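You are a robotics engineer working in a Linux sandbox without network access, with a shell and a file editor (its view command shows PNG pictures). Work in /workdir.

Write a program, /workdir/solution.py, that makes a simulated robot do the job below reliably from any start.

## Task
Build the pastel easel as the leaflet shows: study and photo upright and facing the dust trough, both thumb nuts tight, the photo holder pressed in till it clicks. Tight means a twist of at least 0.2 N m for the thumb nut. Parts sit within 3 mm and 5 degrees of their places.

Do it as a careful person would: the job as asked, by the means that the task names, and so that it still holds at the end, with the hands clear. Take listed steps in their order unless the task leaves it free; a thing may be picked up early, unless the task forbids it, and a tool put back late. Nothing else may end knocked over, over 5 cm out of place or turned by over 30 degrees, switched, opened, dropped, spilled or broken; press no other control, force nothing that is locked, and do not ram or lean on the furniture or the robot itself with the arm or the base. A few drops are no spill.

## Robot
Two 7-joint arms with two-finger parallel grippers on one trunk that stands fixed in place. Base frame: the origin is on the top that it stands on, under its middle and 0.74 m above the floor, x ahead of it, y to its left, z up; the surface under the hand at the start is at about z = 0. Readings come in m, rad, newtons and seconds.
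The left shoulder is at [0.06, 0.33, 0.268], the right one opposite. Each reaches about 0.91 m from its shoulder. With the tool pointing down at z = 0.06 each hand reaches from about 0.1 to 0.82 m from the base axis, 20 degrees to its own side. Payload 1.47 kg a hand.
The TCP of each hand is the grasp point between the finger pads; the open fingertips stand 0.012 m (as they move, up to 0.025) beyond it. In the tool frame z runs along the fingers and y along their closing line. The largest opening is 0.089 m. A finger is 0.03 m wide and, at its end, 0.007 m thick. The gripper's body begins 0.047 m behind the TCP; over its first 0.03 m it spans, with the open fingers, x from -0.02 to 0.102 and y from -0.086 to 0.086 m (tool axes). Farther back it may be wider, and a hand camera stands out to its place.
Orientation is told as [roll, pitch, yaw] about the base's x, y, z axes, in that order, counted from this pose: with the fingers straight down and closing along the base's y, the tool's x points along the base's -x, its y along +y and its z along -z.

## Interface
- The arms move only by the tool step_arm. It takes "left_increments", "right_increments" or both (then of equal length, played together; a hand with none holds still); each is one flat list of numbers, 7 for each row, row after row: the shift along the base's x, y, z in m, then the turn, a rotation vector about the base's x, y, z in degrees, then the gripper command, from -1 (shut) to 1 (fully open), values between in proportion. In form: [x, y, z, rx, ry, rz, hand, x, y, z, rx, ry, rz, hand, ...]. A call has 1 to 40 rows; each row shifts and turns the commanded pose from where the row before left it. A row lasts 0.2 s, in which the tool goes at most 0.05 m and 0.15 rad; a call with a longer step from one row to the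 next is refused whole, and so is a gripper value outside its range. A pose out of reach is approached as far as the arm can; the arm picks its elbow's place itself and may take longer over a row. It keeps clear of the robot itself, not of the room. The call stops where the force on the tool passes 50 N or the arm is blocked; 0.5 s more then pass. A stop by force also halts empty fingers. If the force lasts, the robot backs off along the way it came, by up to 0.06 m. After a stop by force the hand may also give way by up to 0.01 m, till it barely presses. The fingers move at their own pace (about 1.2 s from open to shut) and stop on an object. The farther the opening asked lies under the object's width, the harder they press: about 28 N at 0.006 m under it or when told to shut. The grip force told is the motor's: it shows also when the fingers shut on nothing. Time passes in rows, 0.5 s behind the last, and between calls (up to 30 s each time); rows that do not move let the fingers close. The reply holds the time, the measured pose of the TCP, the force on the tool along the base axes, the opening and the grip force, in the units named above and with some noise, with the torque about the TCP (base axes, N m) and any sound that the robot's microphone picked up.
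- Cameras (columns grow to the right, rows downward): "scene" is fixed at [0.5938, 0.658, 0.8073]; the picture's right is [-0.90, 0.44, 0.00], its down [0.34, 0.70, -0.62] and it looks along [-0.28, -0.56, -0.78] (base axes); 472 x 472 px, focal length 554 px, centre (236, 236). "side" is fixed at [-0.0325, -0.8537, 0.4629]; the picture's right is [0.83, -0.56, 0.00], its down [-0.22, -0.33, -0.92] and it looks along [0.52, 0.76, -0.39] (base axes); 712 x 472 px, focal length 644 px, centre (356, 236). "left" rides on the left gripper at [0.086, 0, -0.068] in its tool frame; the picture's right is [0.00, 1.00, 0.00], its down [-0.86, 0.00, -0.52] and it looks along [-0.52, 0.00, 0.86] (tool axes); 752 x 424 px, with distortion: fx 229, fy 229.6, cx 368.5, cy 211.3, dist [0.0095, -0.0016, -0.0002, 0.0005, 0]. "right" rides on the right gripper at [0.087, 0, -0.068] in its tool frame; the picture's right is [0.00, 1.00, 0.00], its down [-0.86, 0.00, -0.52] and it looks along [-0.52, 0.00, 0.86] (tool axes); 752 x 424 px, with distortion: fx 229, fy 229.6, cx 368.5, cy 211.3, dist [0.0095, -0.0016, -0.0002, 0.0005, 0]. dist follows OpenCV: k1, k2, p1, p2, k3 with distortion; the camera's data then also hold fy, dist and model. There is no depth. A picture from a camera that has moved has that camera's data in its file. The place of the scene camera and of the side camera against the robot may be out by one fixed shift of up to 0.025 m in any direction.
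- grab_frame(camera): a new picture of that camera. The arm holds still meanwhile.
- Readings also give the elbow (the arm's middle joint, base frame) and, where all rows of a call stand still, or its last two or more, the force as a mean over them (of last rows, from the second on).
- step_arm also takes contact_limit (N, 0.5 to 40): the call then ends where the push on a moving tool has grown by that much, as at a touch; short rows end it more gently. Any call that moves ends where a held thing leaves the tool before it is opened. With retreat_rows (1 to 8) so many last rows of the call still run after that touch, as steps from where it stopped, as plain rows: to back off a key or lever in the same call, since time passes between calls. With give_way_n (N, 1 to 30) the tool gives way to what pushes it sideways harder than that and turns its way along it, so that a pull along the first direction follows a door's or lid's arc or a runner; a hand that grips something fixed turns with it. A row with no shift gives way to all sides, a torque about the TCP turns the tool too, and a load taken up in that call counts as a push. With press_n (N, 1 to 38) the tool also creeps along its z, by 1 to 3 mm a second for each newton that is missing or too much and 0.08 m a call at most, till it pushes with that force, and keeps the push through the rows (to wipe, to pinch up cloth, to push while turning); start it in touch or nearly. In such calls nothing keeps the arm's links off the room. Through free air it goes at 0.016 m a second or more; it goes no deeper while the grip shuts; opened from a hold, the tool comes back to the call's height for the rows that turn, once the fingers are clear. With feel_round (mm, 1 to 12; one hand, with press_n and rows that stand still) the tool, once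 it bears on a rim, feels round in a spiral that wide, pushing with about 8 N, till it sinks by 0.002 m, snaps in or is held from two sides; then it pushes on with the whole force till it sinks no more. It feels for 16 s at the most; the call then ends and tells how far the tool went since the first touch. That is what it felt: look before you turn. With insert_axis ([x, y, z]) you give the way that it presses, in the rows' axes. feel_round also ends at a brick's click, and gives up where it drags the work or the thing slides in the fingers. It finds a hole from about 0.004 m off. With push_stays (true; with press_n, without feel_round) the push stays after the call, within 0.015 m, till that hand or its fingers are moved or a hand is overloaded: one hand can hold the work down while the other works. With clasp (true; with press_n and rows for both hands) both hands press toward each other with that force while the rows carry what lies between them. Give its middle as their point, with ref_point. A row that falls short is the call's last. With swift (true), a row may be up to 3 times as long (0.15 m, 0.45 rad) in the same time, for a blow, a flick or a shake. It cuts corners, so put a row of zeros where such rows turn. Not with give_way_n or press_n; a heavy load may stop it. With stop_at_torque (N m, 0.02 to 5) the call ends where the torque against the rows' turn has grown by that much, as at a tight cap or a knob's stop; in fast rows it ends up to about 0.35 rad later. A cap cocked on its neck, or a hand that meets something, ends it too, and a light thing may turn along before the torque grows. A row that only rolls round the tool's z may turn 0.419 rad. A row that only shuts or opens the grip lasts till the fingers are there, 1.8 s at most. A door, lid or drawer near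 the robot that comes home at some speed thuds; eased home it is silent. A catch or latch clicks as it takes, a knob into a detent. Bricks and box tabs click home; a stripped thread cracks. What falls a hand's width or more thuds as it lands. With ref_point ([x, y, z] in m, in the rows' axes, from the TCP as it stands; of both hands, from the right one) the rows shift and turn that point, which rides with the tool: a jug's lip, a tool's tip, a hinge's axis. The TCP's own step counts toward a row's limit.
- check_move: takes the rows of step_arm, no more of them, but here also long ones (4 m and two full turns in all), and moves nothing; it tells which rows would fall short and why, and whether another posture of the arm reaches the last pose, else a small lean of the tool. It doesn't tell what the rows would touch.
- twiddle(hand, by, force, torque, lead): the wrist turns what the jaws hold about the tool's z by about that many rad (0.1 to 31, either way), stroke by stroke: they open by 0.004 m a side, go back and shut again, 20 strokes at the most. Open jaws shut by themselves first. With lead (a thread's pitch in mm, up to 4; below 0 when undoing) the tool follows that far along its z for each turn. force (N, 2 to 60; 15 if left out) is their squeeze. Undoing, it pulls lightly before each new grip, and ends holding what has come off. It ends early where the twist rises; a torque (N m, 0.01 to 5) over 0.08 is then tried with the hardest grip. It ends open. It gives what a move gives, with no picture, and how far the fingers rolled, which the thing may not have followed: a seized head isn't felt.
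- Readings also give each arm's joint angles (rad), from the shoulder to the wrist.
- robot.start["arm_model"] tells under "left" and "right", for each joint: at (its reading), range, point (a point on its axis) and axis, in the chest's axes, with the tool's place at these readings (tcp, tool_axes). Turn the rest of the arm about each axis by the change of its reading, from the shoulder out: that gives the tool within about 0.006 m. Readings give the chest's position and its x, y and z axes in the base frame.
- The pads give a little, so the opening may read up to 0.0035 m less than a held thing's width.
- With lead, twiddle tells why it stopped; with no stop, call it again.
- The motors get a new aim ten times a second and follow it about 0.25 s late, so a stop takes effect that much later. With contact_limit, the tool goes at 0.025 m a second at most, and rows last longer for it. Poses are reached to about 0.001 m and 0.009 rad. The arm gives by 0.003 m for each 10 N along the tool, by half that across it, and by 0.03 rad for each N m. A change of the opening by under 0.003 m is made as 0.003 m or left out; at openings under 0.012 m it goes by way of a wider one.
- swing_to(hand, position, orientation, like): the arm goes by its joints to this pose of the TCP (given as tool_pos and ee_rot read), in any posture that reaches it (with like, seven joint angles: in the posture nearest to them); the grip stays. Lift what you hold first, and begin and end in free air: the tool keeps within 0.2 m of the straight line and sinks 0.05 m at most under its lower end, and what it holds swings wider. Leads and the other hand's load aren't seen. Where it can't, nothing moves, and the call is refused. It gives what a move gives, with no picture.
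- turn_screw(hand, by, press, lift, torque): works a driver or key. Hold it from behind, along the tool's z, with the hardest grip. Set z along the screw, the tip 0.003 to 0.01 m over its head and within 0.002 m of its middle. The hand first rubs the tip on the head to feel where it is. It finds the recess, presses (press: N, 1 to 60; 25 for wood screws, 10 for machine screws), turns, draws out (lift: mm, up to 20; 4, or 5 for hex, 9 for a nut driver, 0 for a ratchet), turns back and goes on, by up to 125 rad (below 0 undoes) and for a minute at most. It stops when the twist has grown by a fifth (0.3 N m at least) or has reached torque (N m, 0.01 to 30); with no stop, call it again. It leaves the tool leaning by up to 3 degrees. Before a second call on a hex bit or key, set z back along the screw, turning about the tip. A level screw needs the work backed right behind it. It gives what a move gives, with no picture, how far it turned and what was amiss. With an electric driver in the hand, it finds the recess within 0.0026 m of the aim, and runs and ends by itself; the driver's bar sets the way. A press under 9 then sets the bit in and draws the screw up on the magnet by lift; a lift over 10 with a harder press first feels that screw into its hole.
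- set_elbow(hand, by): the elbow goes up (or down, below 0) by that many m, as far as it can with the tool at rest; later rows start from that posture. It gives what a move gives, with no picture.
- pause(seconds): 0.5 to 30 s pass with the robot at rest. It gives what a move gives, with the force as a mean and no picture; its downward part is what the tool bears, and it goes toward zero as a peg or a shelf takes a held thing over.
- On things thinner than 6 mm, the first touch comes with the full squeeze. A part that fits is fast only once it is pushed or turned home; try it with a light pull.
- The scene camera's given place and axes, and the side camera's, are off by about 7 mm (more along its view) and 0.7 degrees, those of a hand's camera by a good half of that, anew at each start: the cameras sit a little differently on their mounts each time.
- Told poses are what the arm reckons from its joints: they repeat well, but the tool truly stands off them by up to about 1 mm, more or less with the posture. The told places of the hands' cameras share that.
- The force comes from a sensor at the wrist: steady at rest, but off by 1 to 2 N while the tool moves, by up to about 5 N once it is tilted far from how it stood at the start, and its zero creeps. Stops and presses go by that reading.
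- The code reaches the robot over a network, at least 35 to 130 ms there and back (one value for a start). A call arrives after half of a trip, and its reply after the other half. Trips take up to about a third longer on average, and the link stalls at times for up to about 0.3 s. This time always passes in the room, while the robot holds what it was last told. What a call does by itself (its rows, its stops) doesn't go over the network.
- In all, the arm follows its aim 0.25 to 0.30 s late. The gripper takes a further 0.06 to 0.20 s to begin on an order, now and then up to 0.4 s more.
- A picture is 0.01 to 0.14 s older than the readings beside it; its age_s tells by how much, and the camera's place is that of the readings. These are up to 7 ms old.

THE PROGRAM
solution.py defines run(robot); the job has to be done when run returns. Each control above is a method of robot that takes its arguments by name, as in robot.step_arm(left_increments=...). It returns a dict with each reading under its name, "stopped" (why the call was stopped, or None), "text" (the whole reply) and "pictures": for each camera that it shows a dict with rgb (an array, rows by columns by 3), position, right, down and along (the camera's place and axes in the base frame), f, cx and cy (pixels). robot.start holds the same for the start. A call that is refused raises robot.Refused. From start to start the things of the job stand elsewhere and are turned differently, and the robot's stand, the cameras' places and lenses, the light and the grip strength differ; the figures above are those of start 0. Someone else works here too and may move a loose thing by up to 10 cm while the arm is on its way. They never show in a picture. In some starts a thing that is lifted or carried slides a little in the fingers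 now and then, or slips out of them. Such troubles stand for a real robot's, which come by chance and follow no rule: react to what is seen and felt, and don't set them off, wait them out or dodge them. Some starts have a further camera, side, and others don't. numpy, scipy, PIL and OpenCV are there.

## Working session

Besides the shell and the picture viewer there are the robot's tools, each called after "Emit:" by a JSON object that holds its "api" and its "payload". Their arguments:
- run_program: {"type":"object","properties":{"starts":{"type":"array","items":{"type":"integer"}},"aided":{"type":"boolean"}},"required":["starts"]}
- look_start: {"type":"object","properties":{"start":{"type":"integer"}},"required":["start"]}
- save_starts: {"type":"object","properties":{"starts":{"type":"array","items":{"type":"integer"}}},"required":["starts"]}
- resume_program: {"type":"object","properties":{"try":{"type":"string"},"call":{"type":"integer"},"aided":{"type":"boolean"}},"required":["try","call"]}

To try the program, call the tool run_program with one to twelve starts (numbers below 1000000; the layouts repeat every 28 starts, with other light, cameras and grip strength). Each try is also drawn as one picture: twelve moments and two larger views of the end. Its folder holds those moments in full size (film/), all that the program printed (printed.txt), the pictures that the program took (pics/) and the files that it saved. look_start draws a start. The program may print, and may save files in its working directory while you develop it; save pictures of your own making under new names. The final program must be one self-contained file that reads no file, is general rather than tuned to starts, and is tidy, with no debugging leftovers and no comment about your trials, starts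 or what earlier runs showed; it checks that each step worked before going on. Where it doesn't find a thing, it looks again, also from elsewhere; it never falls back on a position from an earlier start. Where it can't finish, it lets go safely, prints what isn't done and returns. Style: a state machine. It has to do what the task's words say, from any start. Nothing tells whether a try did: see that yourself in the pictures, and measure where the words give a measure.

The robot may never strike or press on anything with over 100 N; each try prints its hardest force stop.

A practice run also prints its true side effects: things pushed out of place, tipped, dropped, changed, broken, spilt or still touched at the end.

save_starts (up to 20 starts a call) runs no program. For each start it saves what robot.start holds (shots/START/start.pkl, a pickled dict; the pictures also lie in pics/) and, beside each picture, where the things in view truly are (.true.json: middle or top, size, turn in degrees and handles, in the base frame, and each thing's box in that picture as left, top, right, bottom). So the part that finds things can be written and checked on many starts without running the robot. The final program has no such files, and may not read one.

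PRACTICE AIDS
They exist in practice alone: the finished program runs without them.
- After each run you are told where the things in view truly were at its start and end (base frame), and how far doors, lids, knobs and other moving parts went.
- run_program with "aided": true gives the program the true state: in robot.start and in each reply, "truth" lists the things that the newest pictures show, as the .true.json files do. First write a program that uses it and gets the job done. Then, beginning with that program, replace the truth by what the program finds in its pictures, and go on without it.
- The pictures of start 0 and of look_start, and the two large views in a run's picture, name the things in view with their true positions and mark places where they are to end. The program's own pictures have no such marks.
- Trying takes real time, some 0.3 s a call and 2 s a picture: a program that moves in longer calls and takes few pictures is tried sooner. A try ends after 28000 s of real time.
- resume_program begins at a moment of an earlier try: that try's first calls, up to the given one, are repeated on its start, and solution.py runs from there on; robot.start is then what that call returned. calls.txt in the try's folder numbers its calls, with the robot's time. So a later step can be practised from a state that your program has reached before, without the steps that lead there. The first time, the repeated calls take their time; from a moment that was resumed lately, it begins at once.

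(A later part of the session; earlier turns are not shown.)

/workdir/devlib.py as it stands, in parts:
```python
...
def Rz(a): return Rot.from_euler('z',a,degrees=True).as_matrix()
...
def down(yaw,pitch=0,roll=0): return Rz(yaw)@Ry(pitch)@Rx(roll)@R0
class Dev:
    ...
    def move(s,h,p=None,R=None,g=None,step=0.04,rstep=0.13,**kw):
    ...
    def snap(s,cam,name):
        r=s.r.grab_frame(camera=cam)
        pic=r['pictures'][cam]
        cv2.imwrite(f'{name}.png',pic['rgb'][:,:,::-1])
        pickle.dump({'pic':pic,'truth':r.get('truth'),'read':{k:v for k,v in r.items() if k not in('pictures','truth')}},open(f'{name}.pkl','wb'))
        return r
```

View /workdir/runs/004_start12/film.png

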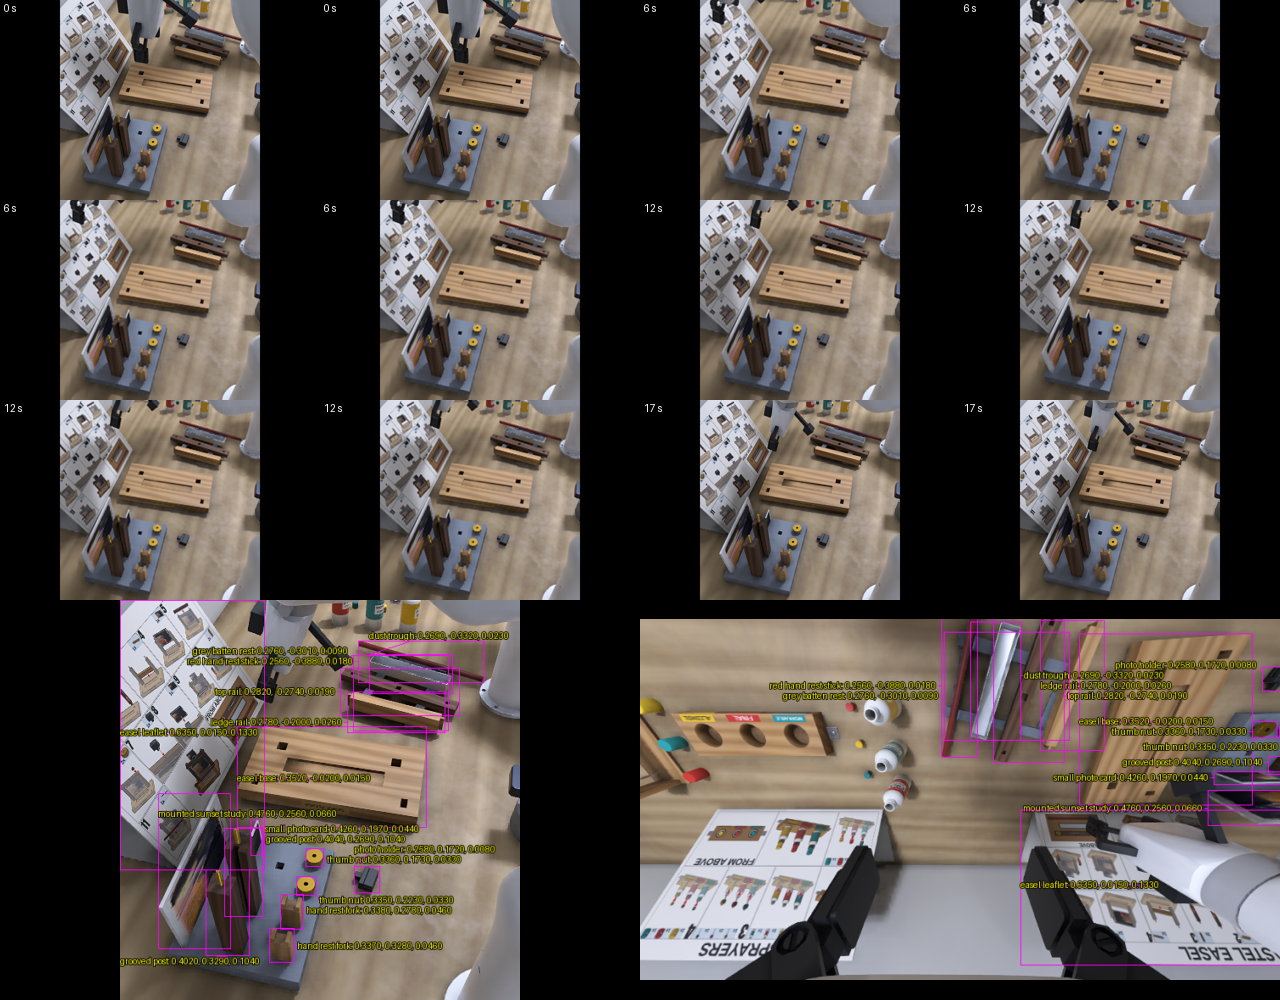

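```bash
cd /workdir; python3 - <<'E'
import cv2,numpy as np
ims=[cv2.imread(f'runs/004_start12/leaf{k}.png')[::-1,::-1] for k in range(9)]
cv2.imwrite('tmp/a.png',np.vstack([np.hstack(ims[i:i+3]) for i in (0,3,6)]))
E
```

```text
(no output)
```

View /workdir/tmp/a.png

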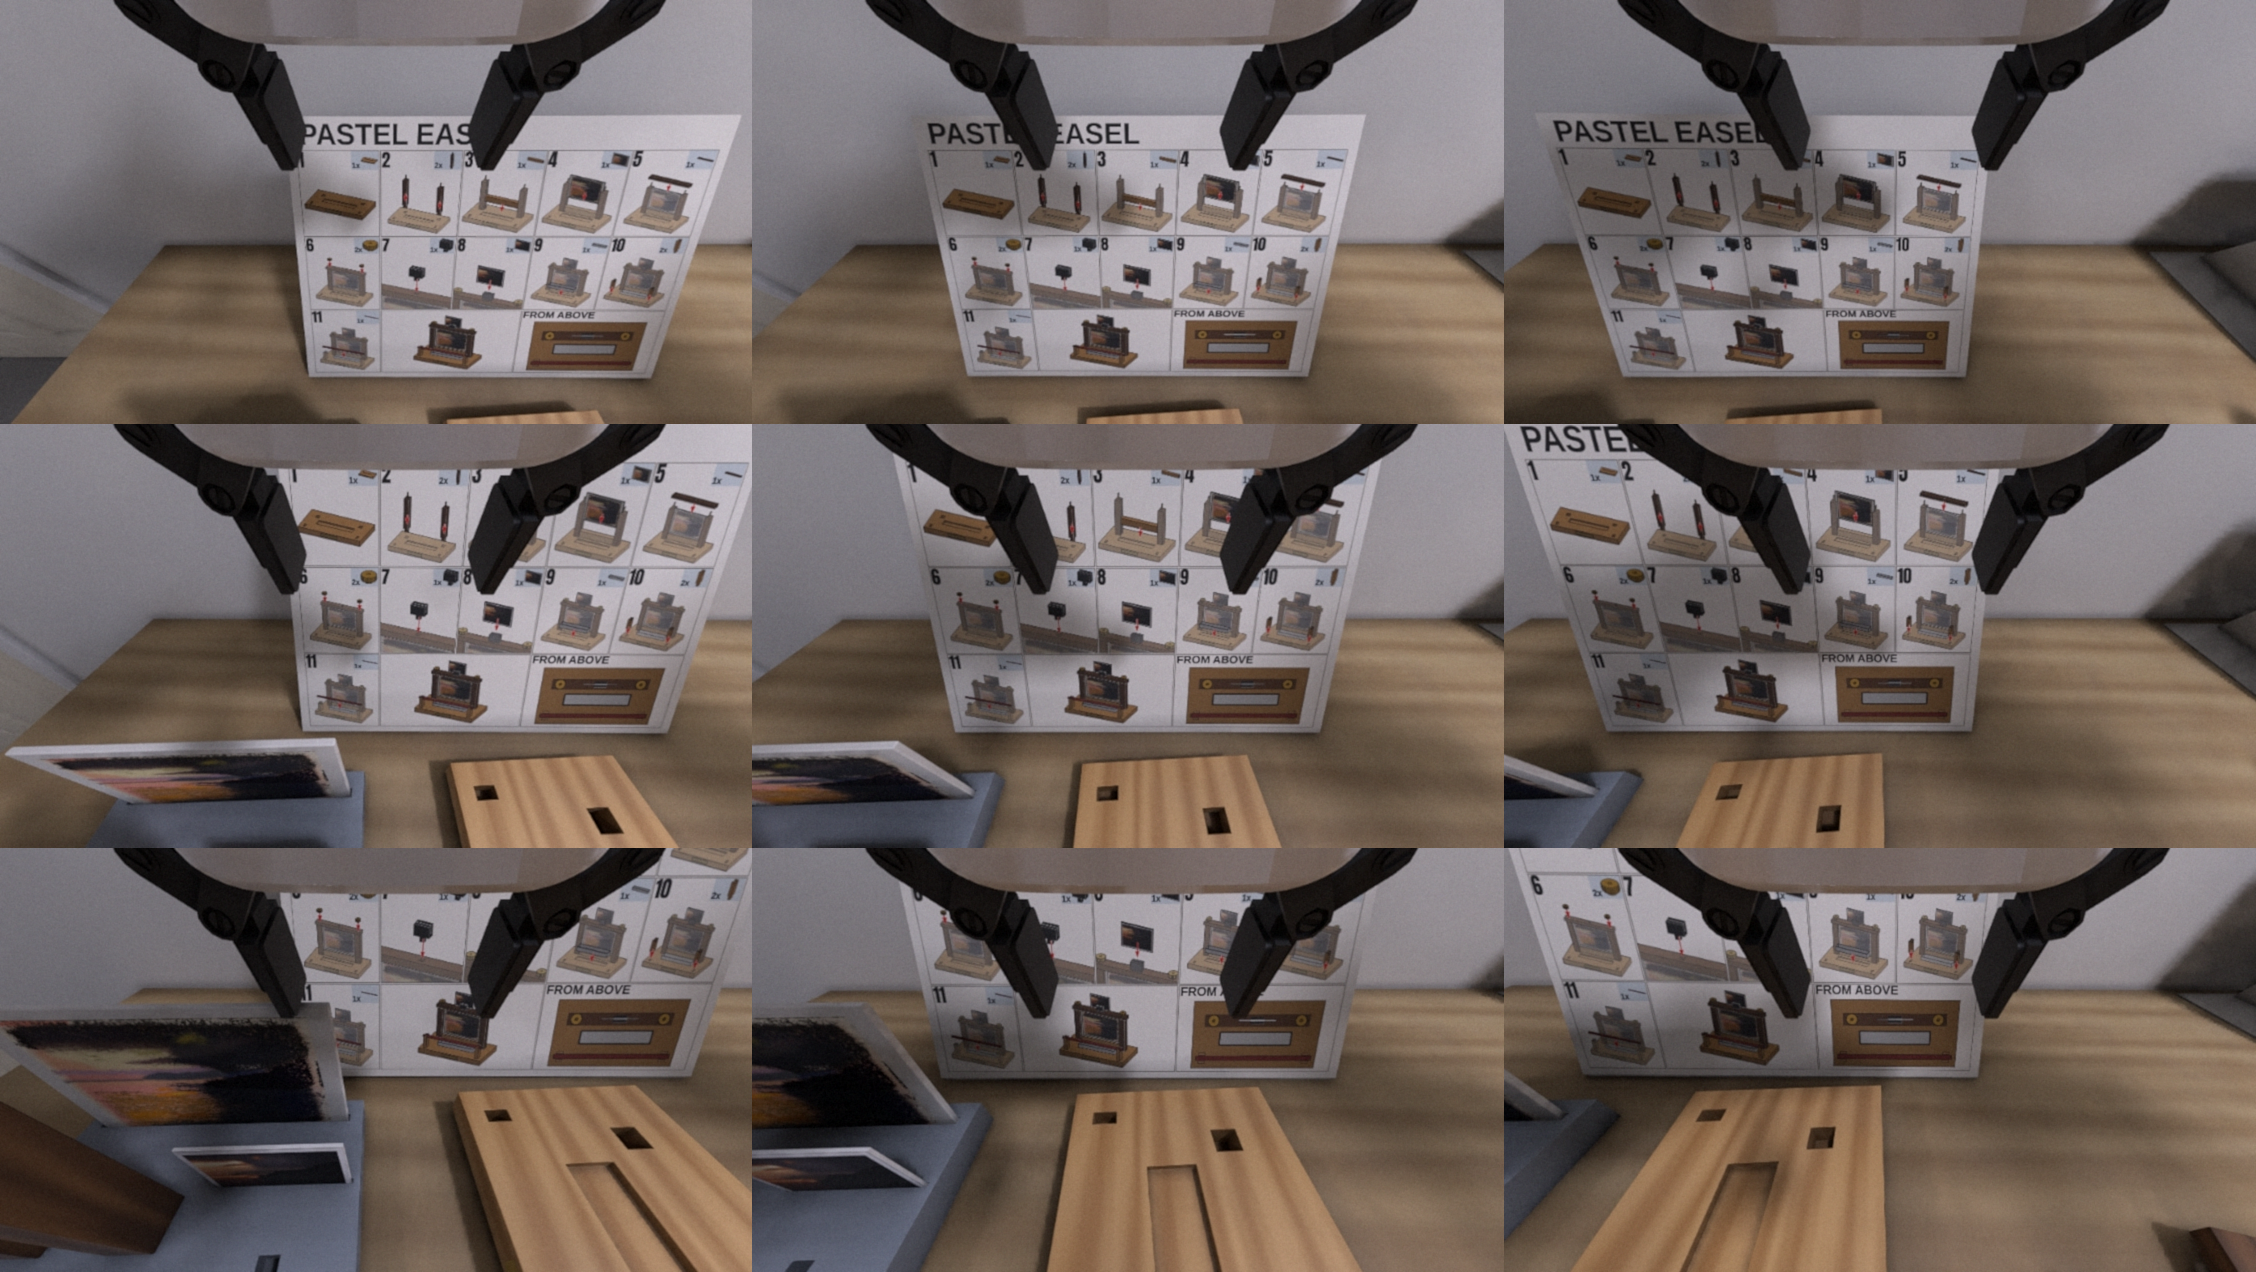

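```bash
cd /workdir; python3 - <<'E'
import pickle,numpy as np,cv2
for s in range(30):
    d=pickle.load(open(f'shots/{s}/start.pkl','rb'))
    out=[]
    for c in('left','right'):
        p=d['pictures'][c]
        g=cv2.cvtColor(p['rgb'],cv2.COLOR_RGB2GRAY).astype(np.float32)
        gx=np.abs(cv2.Sobel(g,-1,1,0));
        lap=cv2.Laplacian(g,-1)
        out.append(f"{c} sharp {np.percentile(gx,99.7):.0f} noise {np.median(np.abs(lap)):.1f} mean {g.mean():.0f} f {p['f']} {p['cx']} {p['cy']} {p.get('dist')}")
    print(s,*out)
E
```

```text
0 left sharp 327 noise 2.0 mean 118 f 229.0 368.5 211.3 [ 0.0095 -0.0016 -0.0002  0.0005  0.    ] right sharp 421 noise 3.0 mean 113 f 229.0 368.5 211.3 [ 0.0095 -0.0016 -0.0002  0.0005  0.    ]
1 left sharp 302 noise 2.0 mean 106 f 229.0 368.5 211.3 [ 0.0095 -0.0016 -0.0002  0.0005  0.    ] right sharp 288 noise 2.0 mean 107 f 229.0 368.5 211.3 [ 0.0095 -0.0016 -0.0002  0.0005  0.    ]
2 left sharp 293 noise 2.0 mean 93 f 229.0 368.5 211.3 [ 0.0095 -0.0016 -0.0002  0.0005  0.    ] right sharp 348 noise 4.0 mean 105 f 229.0 368.5 211.3 [ 0.0095 -0.0016 -0.0002  0.0005  0.    ]
3 left sharp 240 noise 4.0 mean 89 f 229.0 368.5 211.3 [ 0.0095 -0.0016 -0.0002  0.0005  0.    ] right sharp 422 noise 3.0 mean 117 f 229.0 368.5 211.3 [ 0.0095 -0.0016 -0.0002  0.0005  0.    ]
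4 left sharp 336 noise 4.0 mean 104 f 229.0 368.5 211.3 [ 0.0095 -0.0016 -0.0002  0.0005  0.    ] right sharp 262 noise 3.0 mean 108 f 229.0 368.5 211.3 [ 0.0095 -0.0016 -0.0002  0.0005  0.    ]
5 left sharp 302 noise 5.0 mean 91 f 229.0 368.5 211.3 [ 0.0095 -0.0016 -0.0002  0.0005  0.    ] right sharp 400 noise 3.0 mean 93 f 229.0 368.5 211.3 [ 0.0095 -0.0016 -0.0002  0.0005  0.    ]
6 left sharp 432 noise 3.0 mean 106 f 229.0 368.5 211.3 [ 0.0095 -0.0016 -0.0002  0.0005  0.    ] right sharp 282 noise 2.0 mean 128 f 229.0 368.5 211.3 [ 0.0095 -0.0016 -0.0002  0.0005  0.    ]
7 left sharp 379 noise 2.0 mean 96 f 229.0 368.5 211.3 [ 0.0095 -0.0016 -0.0002  0.0005  0.    ] right sharp 407 noise 4.0 mean 116 f 229.0 368.5 211.3 [ 0.0095 -0.0016 -0.0002  0.0005  0.    ]
8 left sharp 369 noise 4.0 mean 104 f 229.0 368.5 211.3 [ 0.0095 -0.0016 -0.0002  0.0005  0.    ] right sharp 367 noise 2.0 mean 120 f 229.0 368.5 211.3 [ 0.0095 -0.0016 -0.0002  0.0005  0.    ]
9 left sharp 485 noise 2.0 mean 99 f 229.0 368.5 211.3 [ 0.0095 -0.0016 -0.0002  0.0005  0.    ] right sharp 369 noise 3.0 mean 116 f 229.0 368.5 211.3 [ 0.0095 -0.0016 -0.0002  0.0005  0.    ]
10 left sharp 450 noise 2.0 mean 121 f 229.0 368.5 211.3 [ 0.0095 -0.0016 -0.0002  0.0005  0.    ] right sharp 339 noise 2.0 mean 139 f 229.0 368.5 211.3 [ 0.0095 -0.0016 -0.0002  0.0005  0.    ]
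11 left sharp 434 noise 3.0 mean 100 f 229.0 368.5 211.3 [ 0.0095 -0.0016 -0.0002  0.0005  0.    ] right sharp 432 noise 3.0 mean 105 f 229.0 368.5 211.3 [ 0.0095 -0.0016 -0.0002  0.0005  0.    ]
12 left sharp 332 noise 4.0 mean 119 f 229.0 368.5 211.3 [ 0.0095 -0.0016 -0.0002  0.0005  0.    ] right sharp 295 noise 3.0 mean 114 f 229.0 368.5 211.3 [ 0.0095 -0.0016 -0.0002  0.0005  0.    ]
13 left sharp 307 noise 2.0 mean 117 f 229.0 368.5 211.3 [ 0.0095 -0.0016 -0.0002  0.0005  0.    ] right sharp 443 noise 3.0 mean 120 f 229.0 368.5 211.3 [ 0.0095 -0.0016 -0.0002  0.0005  0.    ]
14 left sharp 354 noise 5.0 mean 98 f 229.0 368.5 211.3 [ 0.0095 -0.0016 -0.0002  0.0005  0.    ] right sharp 419 noise 4.0 mean 109 f 229.0 368.5 211.3 [ 0.0095 -0.0016 -0.0002  0.0005  0.    ]
15 left sharp 378 noise 2.0 mean 114 f 229.0 368.5 211.3 [ 0.0095 -0.0016 -0.0002  0.0005  0.    ] right sharp 371 noise 6.0 mean 99 f 229.0 368.5 211.3 [ 0.0095 -0.0016 -0.0002  0.0005  0.    ]
16 left sharp 287 noise 3.0 mean 98 f 229.0 368.5 211.3 [ 0.0095 -0.0016 -0.0002  0.0005  0.    ] right sharp 410 noise 3.0 mean 108 f 229.0 368.5 211.3 [ 0.0095 -0.0016 -0.0002  0.0005  0.    ]
17 left sharp 447 noise 5.0 mean 123 f 229.0 368.5 211.3 [ 0.0095 -0.0016 -0.0002  0.0005  0.    ] right sharp 408 noise 3.0 mean 128 f 229.0 368.5 211.3 [ 0.0095 -0.0016 -0.0002  0.0005  0.    ]
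18 left sharp 270 noise 2.0 mean 104 f 229.0 368.5 211.3 [ 0.0095 -0.0016 -0.0002  0.0005  0.    ] right sharp 465 noise 3.0 mean 128 f 229.0 368.5 211.3 [ 0.0095 -0.0016 -0.0002  0.0005  0.    ]
19 left sharp 328 noise 2.0 mean 100 f 229.0 368.5 211.3 [ 0.0095 -0.0016 -0.0002  0.0005  0.    ] right sharp 344 noise 3.0 mean 104 f 229.0 368.5 211.3 [ 0.0095 -0.0016 -0.0002  0.0005  0.    ]
20 left sharp 429 noise 2.0 mean 114 f 229.0 368.5 211.3 [ 0.0095 -0.0016 -0.0002  0.0005  0.    ] right sharp 295 noise 5.0 mean 107 f 229.0 368.5 211.3 [ 0.0095 -0.0016 -0.0002  0.0005  0.    ]
21 left sharp 217 noise 3.0 mean 81 f 229.0 368.5 211.3 [ 0.0095 -0.0016 -0.0002  0.0005  0.    ] right sharp 389 noise 6.0 mean 96 f 229.0 368.5 211.3 [ 0.0095 -0.0016 -0.0002  0.0005  0.    ]
22 left sharp 289 noise 5.0 mean 96 f 229.0 368.5 211.3 [ 0.0095 -0.0016 -0.0002  0.0005  0.    ] right sharp 377 noise 2.0 mean 96 f 229.0 368.5 211.3 [ 0.0095 -0.0016 -0.0002  0.0005  0.    ]
23 left sharp 317 noise 3.0 mean 110 f 229.0 368.5 211.3 [ 0.0095 -0.0016 -0.0002  0.0005  0.    ] right sharp 445 noise 3.0 mean 115 f 229.0 368.5 211.3 [ 0.0095 -0.0016 -0.0002  0.0005  0.    ]
24 left sharp 313 noise 3.0 mean 121 f 229.0 368.5 211.3 [ 0.0095 -0.0016 -0.0002  0.0005  0.    ] right sharp 389 noise 2.0 mean 125 f 229.0 368.5 211.3 [ 0.0095 -0.0016 -0.0002  0.0005  0.    ]
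25 left sharp 340 noise 3.0 mean 88 f 229.0 368.5 211.3 [ 0.0095 -0.0016 -0.0002  0.0005  0.    ] right sharp 297 noise 3.0 mean 89 f 229.0 368.5 211.3 [ 0.0095 -0.0016 -0.0002  0.0005  0.    ]
26 left sharp 465 noise 3.0 mean 119 f 229.0 368.5 211.3 [ 0.0095 -0.0016 -0.0002  0.0005  0.    ] right sharp 386 noise 4.0 mean 108 f 229.0 368.5 211.3 [ 0.0095 -0.0016 -0.0002  0.0005  0.    ]
27 left sharp 398 noise 5.0 mean 104 f 229.0 368.5 211.3 [ 0.0095 -0.0016 -0.0002  0.0005  0.    ] right sharp 422 noise 6.0 mean 107 f 229.0 368.5 211.3 [ 0.0095 -0.0016 -0.0002  0.0005  0.    ]
28 left sharp 416 noise 6.0 mean 96 f 229.0 368.5 211.3 [ 0.0095 -0.0016 -0.0002  0.0005  0.    ] right sharp 393 noise 4.0 mean 110 f 229.0 368.5 211.3 [ 0.0095 -0.0016 -0.0002  0.0005  0.    ]
29 left sharp 413 noise 3.0 mean 126 f 229.0 368.5 211.3 [ 0.0095 -0.0016 -0.0002  0.0005  0.    ] right sharp 385 noise 4.0 mean 110 f 229.0 368.5 211.3 [ 0.0095 -0.0016 -0.0002  0.0005  0.    ]
```

```bash
cd /workdir; cat > solution.py <<'E'
import sys,os
sys.path.insert(0,'/workdir')
from devlib import *
def run(robot):
    d=Dev(robot)
    d.move('right',[0.35,-0.45,0.35])
    k=0
    A=Rz(3)
    c=np.array([0.641,0.004,0])
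    for (x,z,pit) in ((0.02,0.265,-50),(-0.035,0.185,-50),(-0.085,0.11,-35)):
        for y in ((0.13,0.045,-0.045,-0.13) if k!=4 else (-0.13,-0.045,0.045,0.13)):
            r=d.move('left',c+A@np.array([x-0.0,y,z]),down(3,pit))
            d.snap('left',f'leaf{k}');k+=1
E
```

```text
(no output)
```

Emit:
{"api": "run_program", "payload": {"starts": [10]}}

```text
start 10: the program ran to its end; ended at 23 s after 25 calls; force stops 0; side effects: none; picture: runs/005_start10/film.png
truly, at the start (base frame, m): easel base middle [0.244, 0.012, 0.015], turned -38.0 degrees; grooved post middle [0.348, 0.393, 0.104], turned -103.0 degrees; hand rest fork middle [0.285, 0.408, 0.046], turned -103.0 degrees; grooved post middle [0.335, 0.335, 0.104], turned 77.0 degrees; hand rest fork middle [0.274, 0.359, 0.046], turned -103.0 degrees; mounted sunset study middle [0.401, 0.305, 0.066], turned -103.0 degrees; ledge rail middle [0.387, -0.217, 0.026], turned -3.0 degrees; top rail middle [0.356, -0.293, 0.019], turned 9.0 degrees; small photo card middle [0.339, 0.259, 0.044], turned -103.0 degrees; dust trough middle [0.365, -0.352, 0.023], turned 9.0 degrees; red hand rest stick middle [0.373, -0.408, 0.018], turned 9.0 degrees; thumb nut middle [0.257, 0.306, 0.033], turned -103.0 degrees; thumb nut middle [0.246, 0.257, 0.033], turned -103.0 degrees; photo holder middle [0.515, 0.308, 0.008], turned 2.0 degrees; grey parts stand middle [0.327, 0.321, 0.017], turned -103.0 degrees; easel leaflet middle [0.641, 0.004, 0.133], turned -87.0 degrees
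truly, at the end (base frame, m): easel base middle [0.244, 0.012, 0.015], turned -38.0 degrees; grooved post middle [0.348, 0.393, 0.104], turned -103.0 degrees; grooved post middle [0.335, 0.335, 0.104], turned 77.0 degrees; hand rest fork middle [0.274, 0.359, 0.046], turned -103.0 degrees; mounted sunset study middle [0.401, 0.305, 0.066], turned -103.0 degrees; ledge rail middle [0.387, -0.217, 0.026], turned -3.0 degrees; top rail middle [0.356, -0.293, 0.019], turned 9.0 degrees; small photo card middle [0.339, 0.259, 0.044], turned -103.0 degrees; dust trough middle [0.365, -0.352, 0.023], turned 9.0 degrees; red hand rest stick middle [0.373, -0.408, 0.018], turned 9.0 degrees; thumb nut middle [0.246, 0.257, 0.033], turned -103.0 degrees; photo holder middle [0.515, 0.308, 0.008], turned 2.0 degrees; easel leaflet middle [0.641, 0.004, 0.133], turned -87.0 degrees; grey batten rest middle [0.36, -0.32, 0.009], turned -81.0 degrees; small teal bottle middle [0.38, -0.52, 0.056], turned -105.0 degrees; small yellow bottle middle [0.3, -0.52, 0.056], turned -75.0 degrees
right at [ 0.3501 -0.4502  0.3498] err [ 0.1 -0.2 -0.2] [-0.11 -0.   -0.  ] F [-0.1, 0.0, 0.0] gap 0.0887 t 3.2
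left at [0.6535 0.1347 0.2653] err [-0.7 -0.2  0.3] [-0.08  0.09  0.01] F [0.7, -0.5, -0.6] gap 0.0887 t 5.4
left at [0.6593 0.0512 0.2647] err [ 0.7  1.2 -0.3] [-0.08  0.09  0.24] F [0.6, -0.4, 0.0] gap 0.0887 t 6.7
left at [ 0.663  -0.0399  0.2657] err [-0.3 -0.   0.7] [ 0.08 -0.19 -0.1 ] F [0.5, -0.1, 0.6] gap 0.0887 t 8.1
left at [ 0.6681 -0.1248  0.2648] err [ 0.3 -0.  -0.2] [ 0.11 -0.01 -0.18] F [0.6, 0.0, -0.4] gap 0.0887 t 10.2
left at [ 0.6131 -0.1281  0.1853] err [ 0.2 -0.4  0.3] [ 0.15 -0.07 -0.25] F [0.5, -0.5, -0.1] gap 0.0887 t 11.8
left at [ 0.6078 -0.0436  0.1839] err [-0.6 -0.8 -1.1] [-0.13  0.32  0.31] F [0.6, -0.5, 0.1] gap 0.0887 t 14.1
left at [0.603  0.0461 0.1857] err [-0.7 -1.   0.7] [-0.1  -0.2  -0.15] F [0.4, -0.3, 0.3] gap 0.0887 t 15.5
left at [0.5994 0.1324 0.1855] err [0.2 0.4 0.5] [-0.17 -0.2  -0.24] F [0.9, -0.2, 0.2] gap 0.0887 t 16.8
left at [0.5501 0.1297 0.1101] err [0.8 0.3 0.1] [0.56 0.02 0.49] F [0.7, -0.2, 0.3] gap 0.0887 t 18.2
left at [0.5535 0.0444 0.1093] err [-0.3 -0.1 -0.7] [ 0.09 -0.    0.1 ] F [0.6, -0.1, -0.2] gap 0.0887 t 19.6
left at [ 0.5583 -0.0437  0.11  ] err [-0.2  1.7  0. ] [-0.37 -0.03 -0.4 ] F [0.4, -0.2, 0.0] gap 0.0887 t 21.7
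left at [ 0.5627 -0.131   0.1103] err [-0.2 -0.7  0.3] [0.08 0.23 0.1 ] F [0.8, -0.2, 0.1] gap 0.0887 t 23.1
```

```bash
cd /workdir; cat > vis.py <<'E'
import cv2,numpy as np,pickle
def load(f): return pickle.load(open(f,'rb'))
def proj(pic,P):
    P=np.asarray(P,float)
    Rm=np.array([pic['right'],pic['down'],pic['along']])
    Q=(P-pic['position'])@Rm.T
    x=Q[...,0]/Q[...,2];y=Q[...,1]/Q[...,2]
    if 'dist' in pic:
        k1,k2,p1,p2,k3=pic['dist'];r2=x*x+y*y
        s=1+k1*r2+k2*r2*r2+k3*r2**3
        x,y=x*s+2*p1*x*y+p2*(r2+2*x*x),y*s+p1*(r2+2*y*y)+2*p2*x*y
    return np.stack([pic['cx']+pic['f']*x,pic['cy']+pic.get('fy',pic['f'])*y],-1)
def rect(pic,o,u,v,w,h,res):
    """o centre, u right, v down"""
    a=(np.arange(int(w/res))+.5)*res-w/2;b=(np.arange(int(h/res))+.5)*res-h/2
    P=np.array(o)+a[None,:,None]*np.array(u)+b[:,None,None]*np.array(v)
    uv=proj(pic,P).astype(np.float32)
    return cv2.remap(pic['rgb'],uv[...,0],uv[...,1],cv2.INTER_CUBIC)[:,:,::-1]
def gam(im,g=0.7): return (255*(im/255.)**g).astype(np.uint8)
E
python3 - <<'E'
from vis import *
ims=[cv2.imread(f'runs/005_start10/leaf{k}.png')[::-1,::-1][100:,126:-126] for k in (0,1,2,3,7,6,5,4,8,9,10,11)]
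cv2.imwrite('tmp/a.png',gam(np.vstack([np.hstack(ims[i:i+4]) for i in (0,4,8)]),0.8))
E
```

```text
(no output)
```

View /workdir/tmp/a.png

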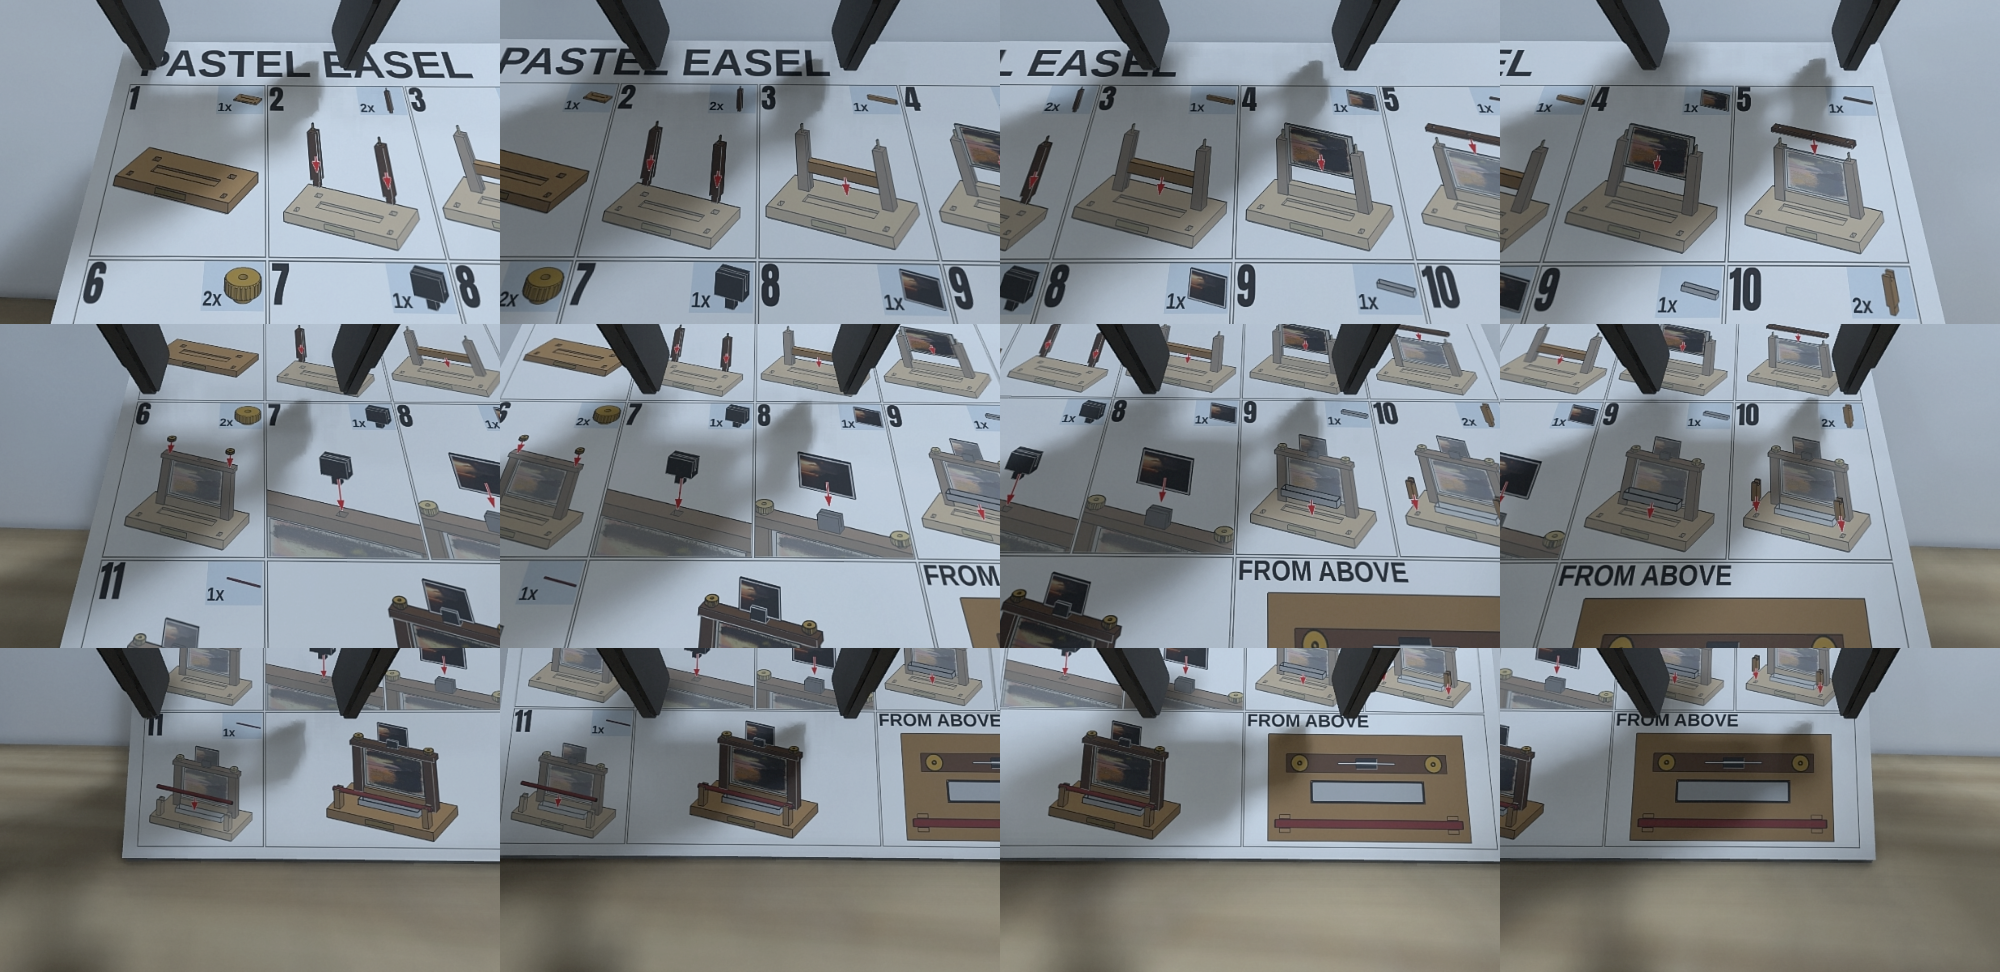

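```bash
cd /workdir; python3 - <<'E'
from vis import *
L=lambda k:cv2.imread(f'runs/005_start10/leaf{k}.png')[::-1,::-1][100:,126:-126]
def z(im,x,y,w=170,h=170,s=4): return cv2.resize(im[y:y+h,x:x+w],None,fx=s,fy=s,interpolation=cv2.INTER_CUBIC)
a=[z(L(1),90,85),z(L(1),255,85),z(L(3),230,85),z(L(0),190,154),z(L(8),310,60),z(L(11),125,60,220,170)[:,100:780]]
cv2.imwrite('tmp/a.png',gam(np.vstack([np.hstack(a[:3]),np.hstack(a[3:])]),0.65))
E
```

```text
(no output)
```

View /workdir/tmp/a.png

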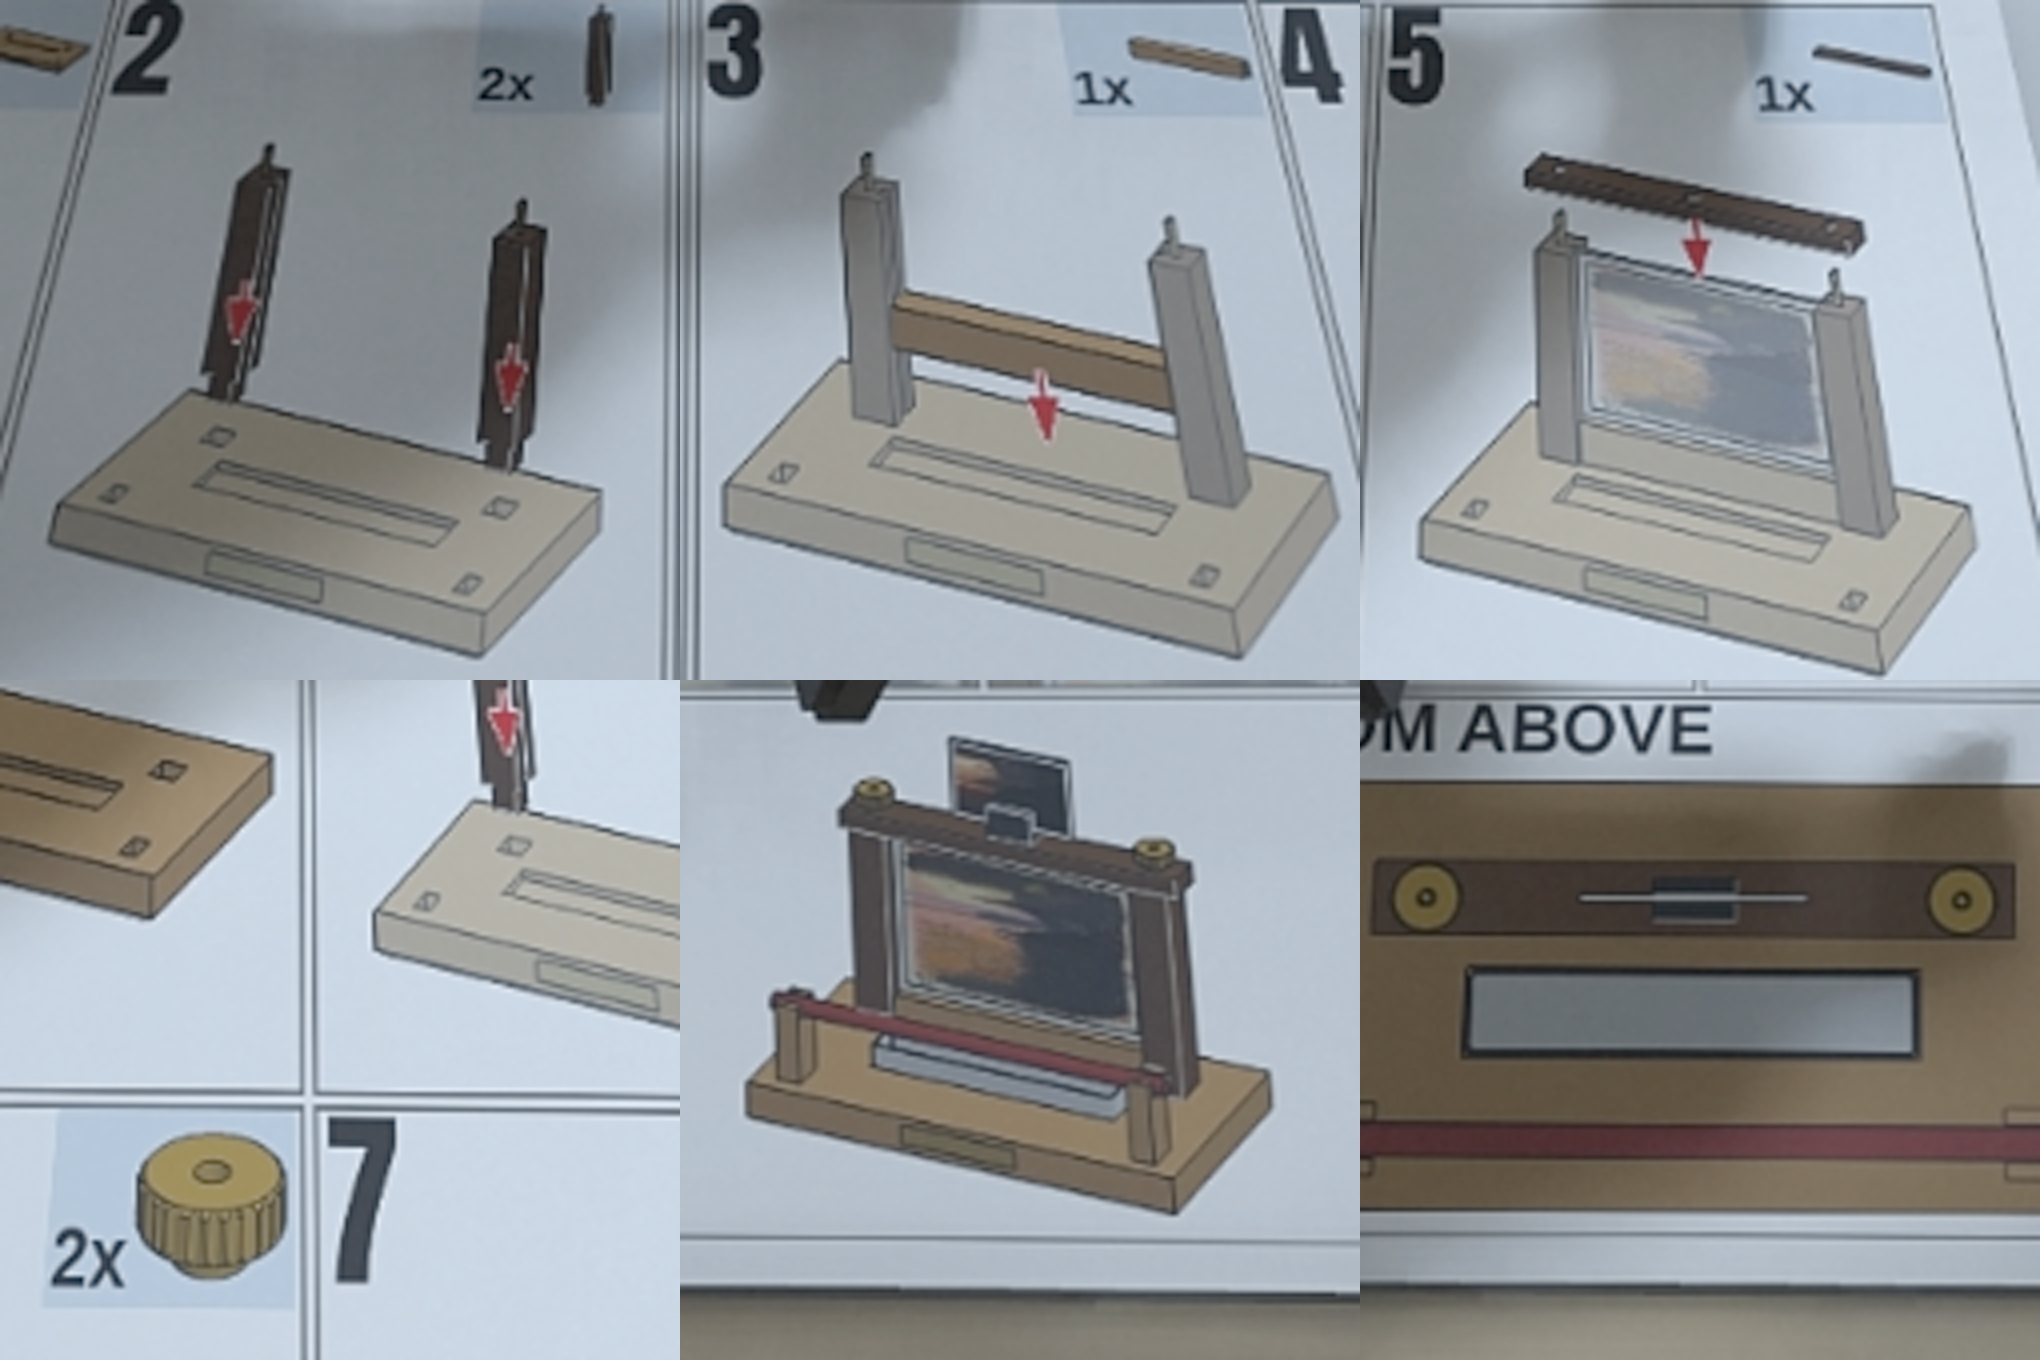

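```bash
cd /workdir; cat >> devlib.py <<'E'
CAM=np.array([0.086,0,-0.068]); ALONG=np.array([-0.5166,0,0.8562])
def view(T,dist,yaw,pitch=0):
    R=down(yaw,pitch)
    C=np.array(T)-dist*(R@ALONG)
    return C-R@CAM,R
E
cat > solution.py <<'E'
import sys,os
sys.path.insert(0,'/workdir')
from devlib import *
def run(robot):
    d=Dev(robot)
    k=[0]
    def sh(h,T,dist,yaw,pitch,name):
        p,R=view(T,dist,yaw,pitch)
        d.move(h,p,R); d.snap(h,f'{name}{k[0]}'); k[0]+=1
    d.move('left',[0.35,0.45,0.35])
    # battens
    A=Rz(-28);c=np.array([0.385,-0.283,0.02])
    sh('right',c+A@[0,-0.03,0],0.22,-28,20,'bat')
    sh('right',c+A@[-0.08,0.03,0],0.15,-28,0,'bat')
    sh('right',c+A@[-0.08,-0.08,0],0.15,-28,0,'bat')
    sh('right',c+A@[0.09,0.03,0],0.15,-28,15,'bat')
    sh('right',c+A@[0.0,0.0,0],0.18,-118,15,'bat')
    sh('right',c+A@[0.09,0.03,0],0.15,-118,0,'bat')
    sh('right',c+A@[0.09,0.03,0],0.15,-208,0,'bat')
    sh('right',c+A@[0.09,-0.08,0],0.15,-208,0,'bat')
    d.move('right',[0.3,-0.15,0.25],down(-150))
    b=np.array([0.232,-0.045,0.03])
    sh('right',b,0.2,-183,15,'base')
    sh('right',b+[0.05,0,0],0.2,-93,20,'base')
    sh('right',b+[0.1,0,0],0.15,-3,15,'base')
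    d.move('right',[0.35,-0.4,0.35],down(0))
    # stand
    A=Rz(18);c=np.array([0.41,0.22,0.03])
    sh('left',c,0.36,18,20,'st')
    sh('left',c+A@[0.005,0.045,0.15],0.18,18,25,'st')
    sh('left',c+A@[0.005,0.045,0.15],0.18,108,10,'st')
    sh('left',c+A@[-0.06,-0.06,0],0.24,108,0,'st')
    d.move('left',[0.28,0.1,0.3],down(60))
    sh('left',c+A@[-0.065,-0.05,0],0.16,18,0,'st')
    sh('left',c+A@[-0.065,0.05,0.04],0.16,18,0,'st')
    h=[0.234,0.219,0.008]
    sh('left',h,0.16,18,0,'ho')
    sh('left',h,0.15,63,0,'ho')
    sh('left',h,0.15,110,0,'ho')
E
```

```text
(no output)
```

Emit:
{"api": "run_program", "payload": {"starts": [11], "aided": true}}

```text
start 11: the program ran to its end; ended at 53 s after 44 calls; force stops 0; side effects: none; picture: runs/006_start11/film.png
truly, at the start (base frame, m): easel base middle [0.232, -0.045, 0.015], turned -3.0 degrees; grooved post middle [0.392, 0.293, 0.104], turned -72.0 degrees; hand rest fork middle [0.33, 0.273, 0.046], turned -72.0 degrees; grooved post middle [0.41, 0.235, 0.104], turned 108.0 degrees; hand rest fork middle [0.345, 0.225, 0.046], turned -72.0 degrees; mounted sunset study middle [0.482, 0.243, 0.066], turned -72.0 degrees; ledge rail middle [0.412, -0.233, 0.026], turned -28.0 degrees; top rail middle [0.385, -0.283, 0.019], turned -28.0 degrees; small photo card middle [0.452, 0.172, 0.044], turned -72.0 degrees; dust trough middle [0.357, -0.336, 0.023], turned -28.0 degrees; red hand rest stick middle [0.33, -0.386, 0.018], turned -28.0 degrees; thumb nut middle [0.357, 0.171, 0.033], turned -72.0 degrees; thumb nut middle [0.373, 0.124, 0.033], turned -72.0 degrees; photo holder middle [0.234, 0.219, 0.008], turned -27.0 degrees; grey batten rest middle [0.372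, -0.308, 0.009], turned -118.0 degrees; grey parts stand middle [0.41, 0.22, 0.017], turned -72.0 degrees
truly, at the end (base frame, m): easel base middle [0.232, -0.045, 0.015], turned -3.0 degrees; grooved post middle [0.392, 0.293, 0.104], turned -72.0 degrees; hand rest fork middle [0.33, 0.273, 0.046], turned -72.0 degrees; grooved post middle [0.41, 0.235, 0.104], turned 108.0 degrees; hand rest fork middle [0.345, 0.225, 0.046], turned -72.0 degrees; mounted sunset study middle [0.482, 0.243, 0.066], turned -72.0 degrees; ledge rail middle [0.412, -0.233, 0.026], turned -28.0 degrees; top rail middle [0.385, -0.283, 0.019], turned -28.0 degrees; small photo card middle [0.452, 0.172, 0.044], turned -72.0 degrees; dust trough middle [0.357, -0.336, 0.023], turned -28.0 degrees; red hand rest stick middle [0.33, -0.386, 0.018], turned -28.0 degrees; thumb nut middle [0.357, 0.171, 0.033], turned -72.0 degrees; thumb nut middle [0.373, 0.124, 0.033], turned -72.0 degrees; photo holder middle [0.234, 0.219, 0.008], turned -27.0 degrees; grey parts stand middle [0.41, 0.22, 0.017], turned -72.0 degrees; grey batten rest middle [0.372, -0.308, 0.009], turned -118.0 degrees
.2] [ 0.09 -0.05 -0.23] F [-0.1, 0.6, -0.4] gap 0.0887 t 4.1
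right at [ 0.336  -0.2227  0.08  ] err [ 0.   0.2 -0.4] [-0.25  0.39 -0.02] F [0.0, 0.2, -0.4] gap 0.0887 t 5.7
right at [ 0.2843 -0.3202  0.0808] err [-0.  -0.1  0.4] [ 0.17 -0.29  0.1 ] F [-0.2, 0.2, -0.3] gap 0.0887 t 7.2
right at [ 0.4999 -0.3101  0.0757] err [ 0.3 -0.1 -0.5] [-0.09  0.19  0.03] F [-0.2, 0.7, -0.7] gap 0.0887 t 9.2
right at [ 0.3774 -0.298   0.1062] err [-0.3 -1.3  1.2] [-0.32 -0.02 -0.07] F [-0.5, -0.3, -0.2] gap 0.0887 t 12.5
right at [ 0.4753 -0.3052  0.0809] err [0.7 1.1 0.5] [ 0.03  0.31 -0.03] F [0.0, -0.1, -0.2] gap 0.0887 t 13.9
right at [ 0.4704 -0.2955  0.08  ] err [-0.6 -0.7 -0.4] [-0.33 -0.02  0.01] F [-0.2, -0.2, -0.2] gap 0.0887 t 17.5
right at [ 0.4196 -0.3912  0.0804] err [ 0.2  0.7 -0. ] [-0.18 -0.1   0.12] F [-0.1, 0.0, -0.6] gap 0.0887 t 18.8
right at [ 0.3004 -0.1508  0.2504] err [ 0.4 -0.8  0.4] [ 0.09  0.19 -0.12] F [-0.1, 0.2, -0.5] gap 0.0887 t 21.2
right at [ 0.2222 -0.0446  0.1338] err [ 0.2 -0.1 -0.4] [-0.27  0.12  0.03] F [-0.4, 0.0, 0.0] gap 0.0887 t 22.8
right at [ 0.2808 -0.0638  0.1326] err [-0.2  0.2 -0.3] [0.12 0.26 0.11] F [-0.7, 0.3, -0.4] gap 0.0887 t 26.2
right at [ 0.3561 -0.0459  0.0858] err [ 0.3  0.3 -0.4] [ 0.11  0.06 -0.01] F [-0.2, 0.2, -0.2] gap 0.0887 t 29.6
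right at [ 0.3499 -0.3999  0.3498] err [-0.1  0.1 -0.2] [-0.11 -0.23 -0.11] F [-0.2, 0.0, -0.5] gap 0.0887 t 32.7
left at [0.3994 0.2161 0.29  ] err [ 0.6 -0.3  0.1] [0.15 0.05 0.22] F [-0.1, 0.0, -0.2] gap 0.0887 t 34.8
left at [0.4289 0.2746 0.2617] err [-0.5  1.   0.7] [-0.39 -0.32 -0.25] F [-0.1, 0.1, 0.0] gap 0.0887 t 36.0
left at [0.3989 0.272  0.2653] err [ 0.5 -0.  -0.7] [-0.15  0.19  0.25] F [0.0, 0.0, 0.1] gap 0.0887 t 39.4
left at [0.3833 0.1079 0.167 ] err [ 0.1 -0.4 -0.5] [-0.23  0.17 -0.17] F [-0.2, 0.1, -0.2] gap 0.0887 t 41.3
left at [0.2797 0.101  0.3001] err [-0.3  1.   0.1] [-0.11 -0.2  -0.13] F [0.1, 0.0, -0.2] gap 0.0887 t 43.4
left at [0.3667 0.1534 0.0989] err [-0.1  0.  -0.1] [0.11 0.04 0.28] F [0.1, -0.2, -0.1] gap 0.0887 t 45.2
left at [0.3358 0.2481 0.1386] err [-0.1 -0.4 -0.4] [-0.15 -0.29 -0.18] F [-0.1, 0.1, -0.1] gap 0.0887 t 46.6
left at [0.2368 0.2196 0.0777] err [-0.4 -0.4  0.7] [ 0.11  0.22 -0.07] F [-0.1, 0.1, 0.1] gap 0.0887 t 48.1
left at [0.2385 0.2267 0.0688] err [0.6 0.1 0.4] [-0.21 -0.15  0.08] F [0.0, 0.0, 0.0] gap 0.0887 t 50.5
left at [0.2308 0.2269 0.068 ] err [-0.3 -0.1 -0.4] [0.18 0.19 0.12] F [0.0, 0.0, -0.1] gap 0.0887 t 52.6
```

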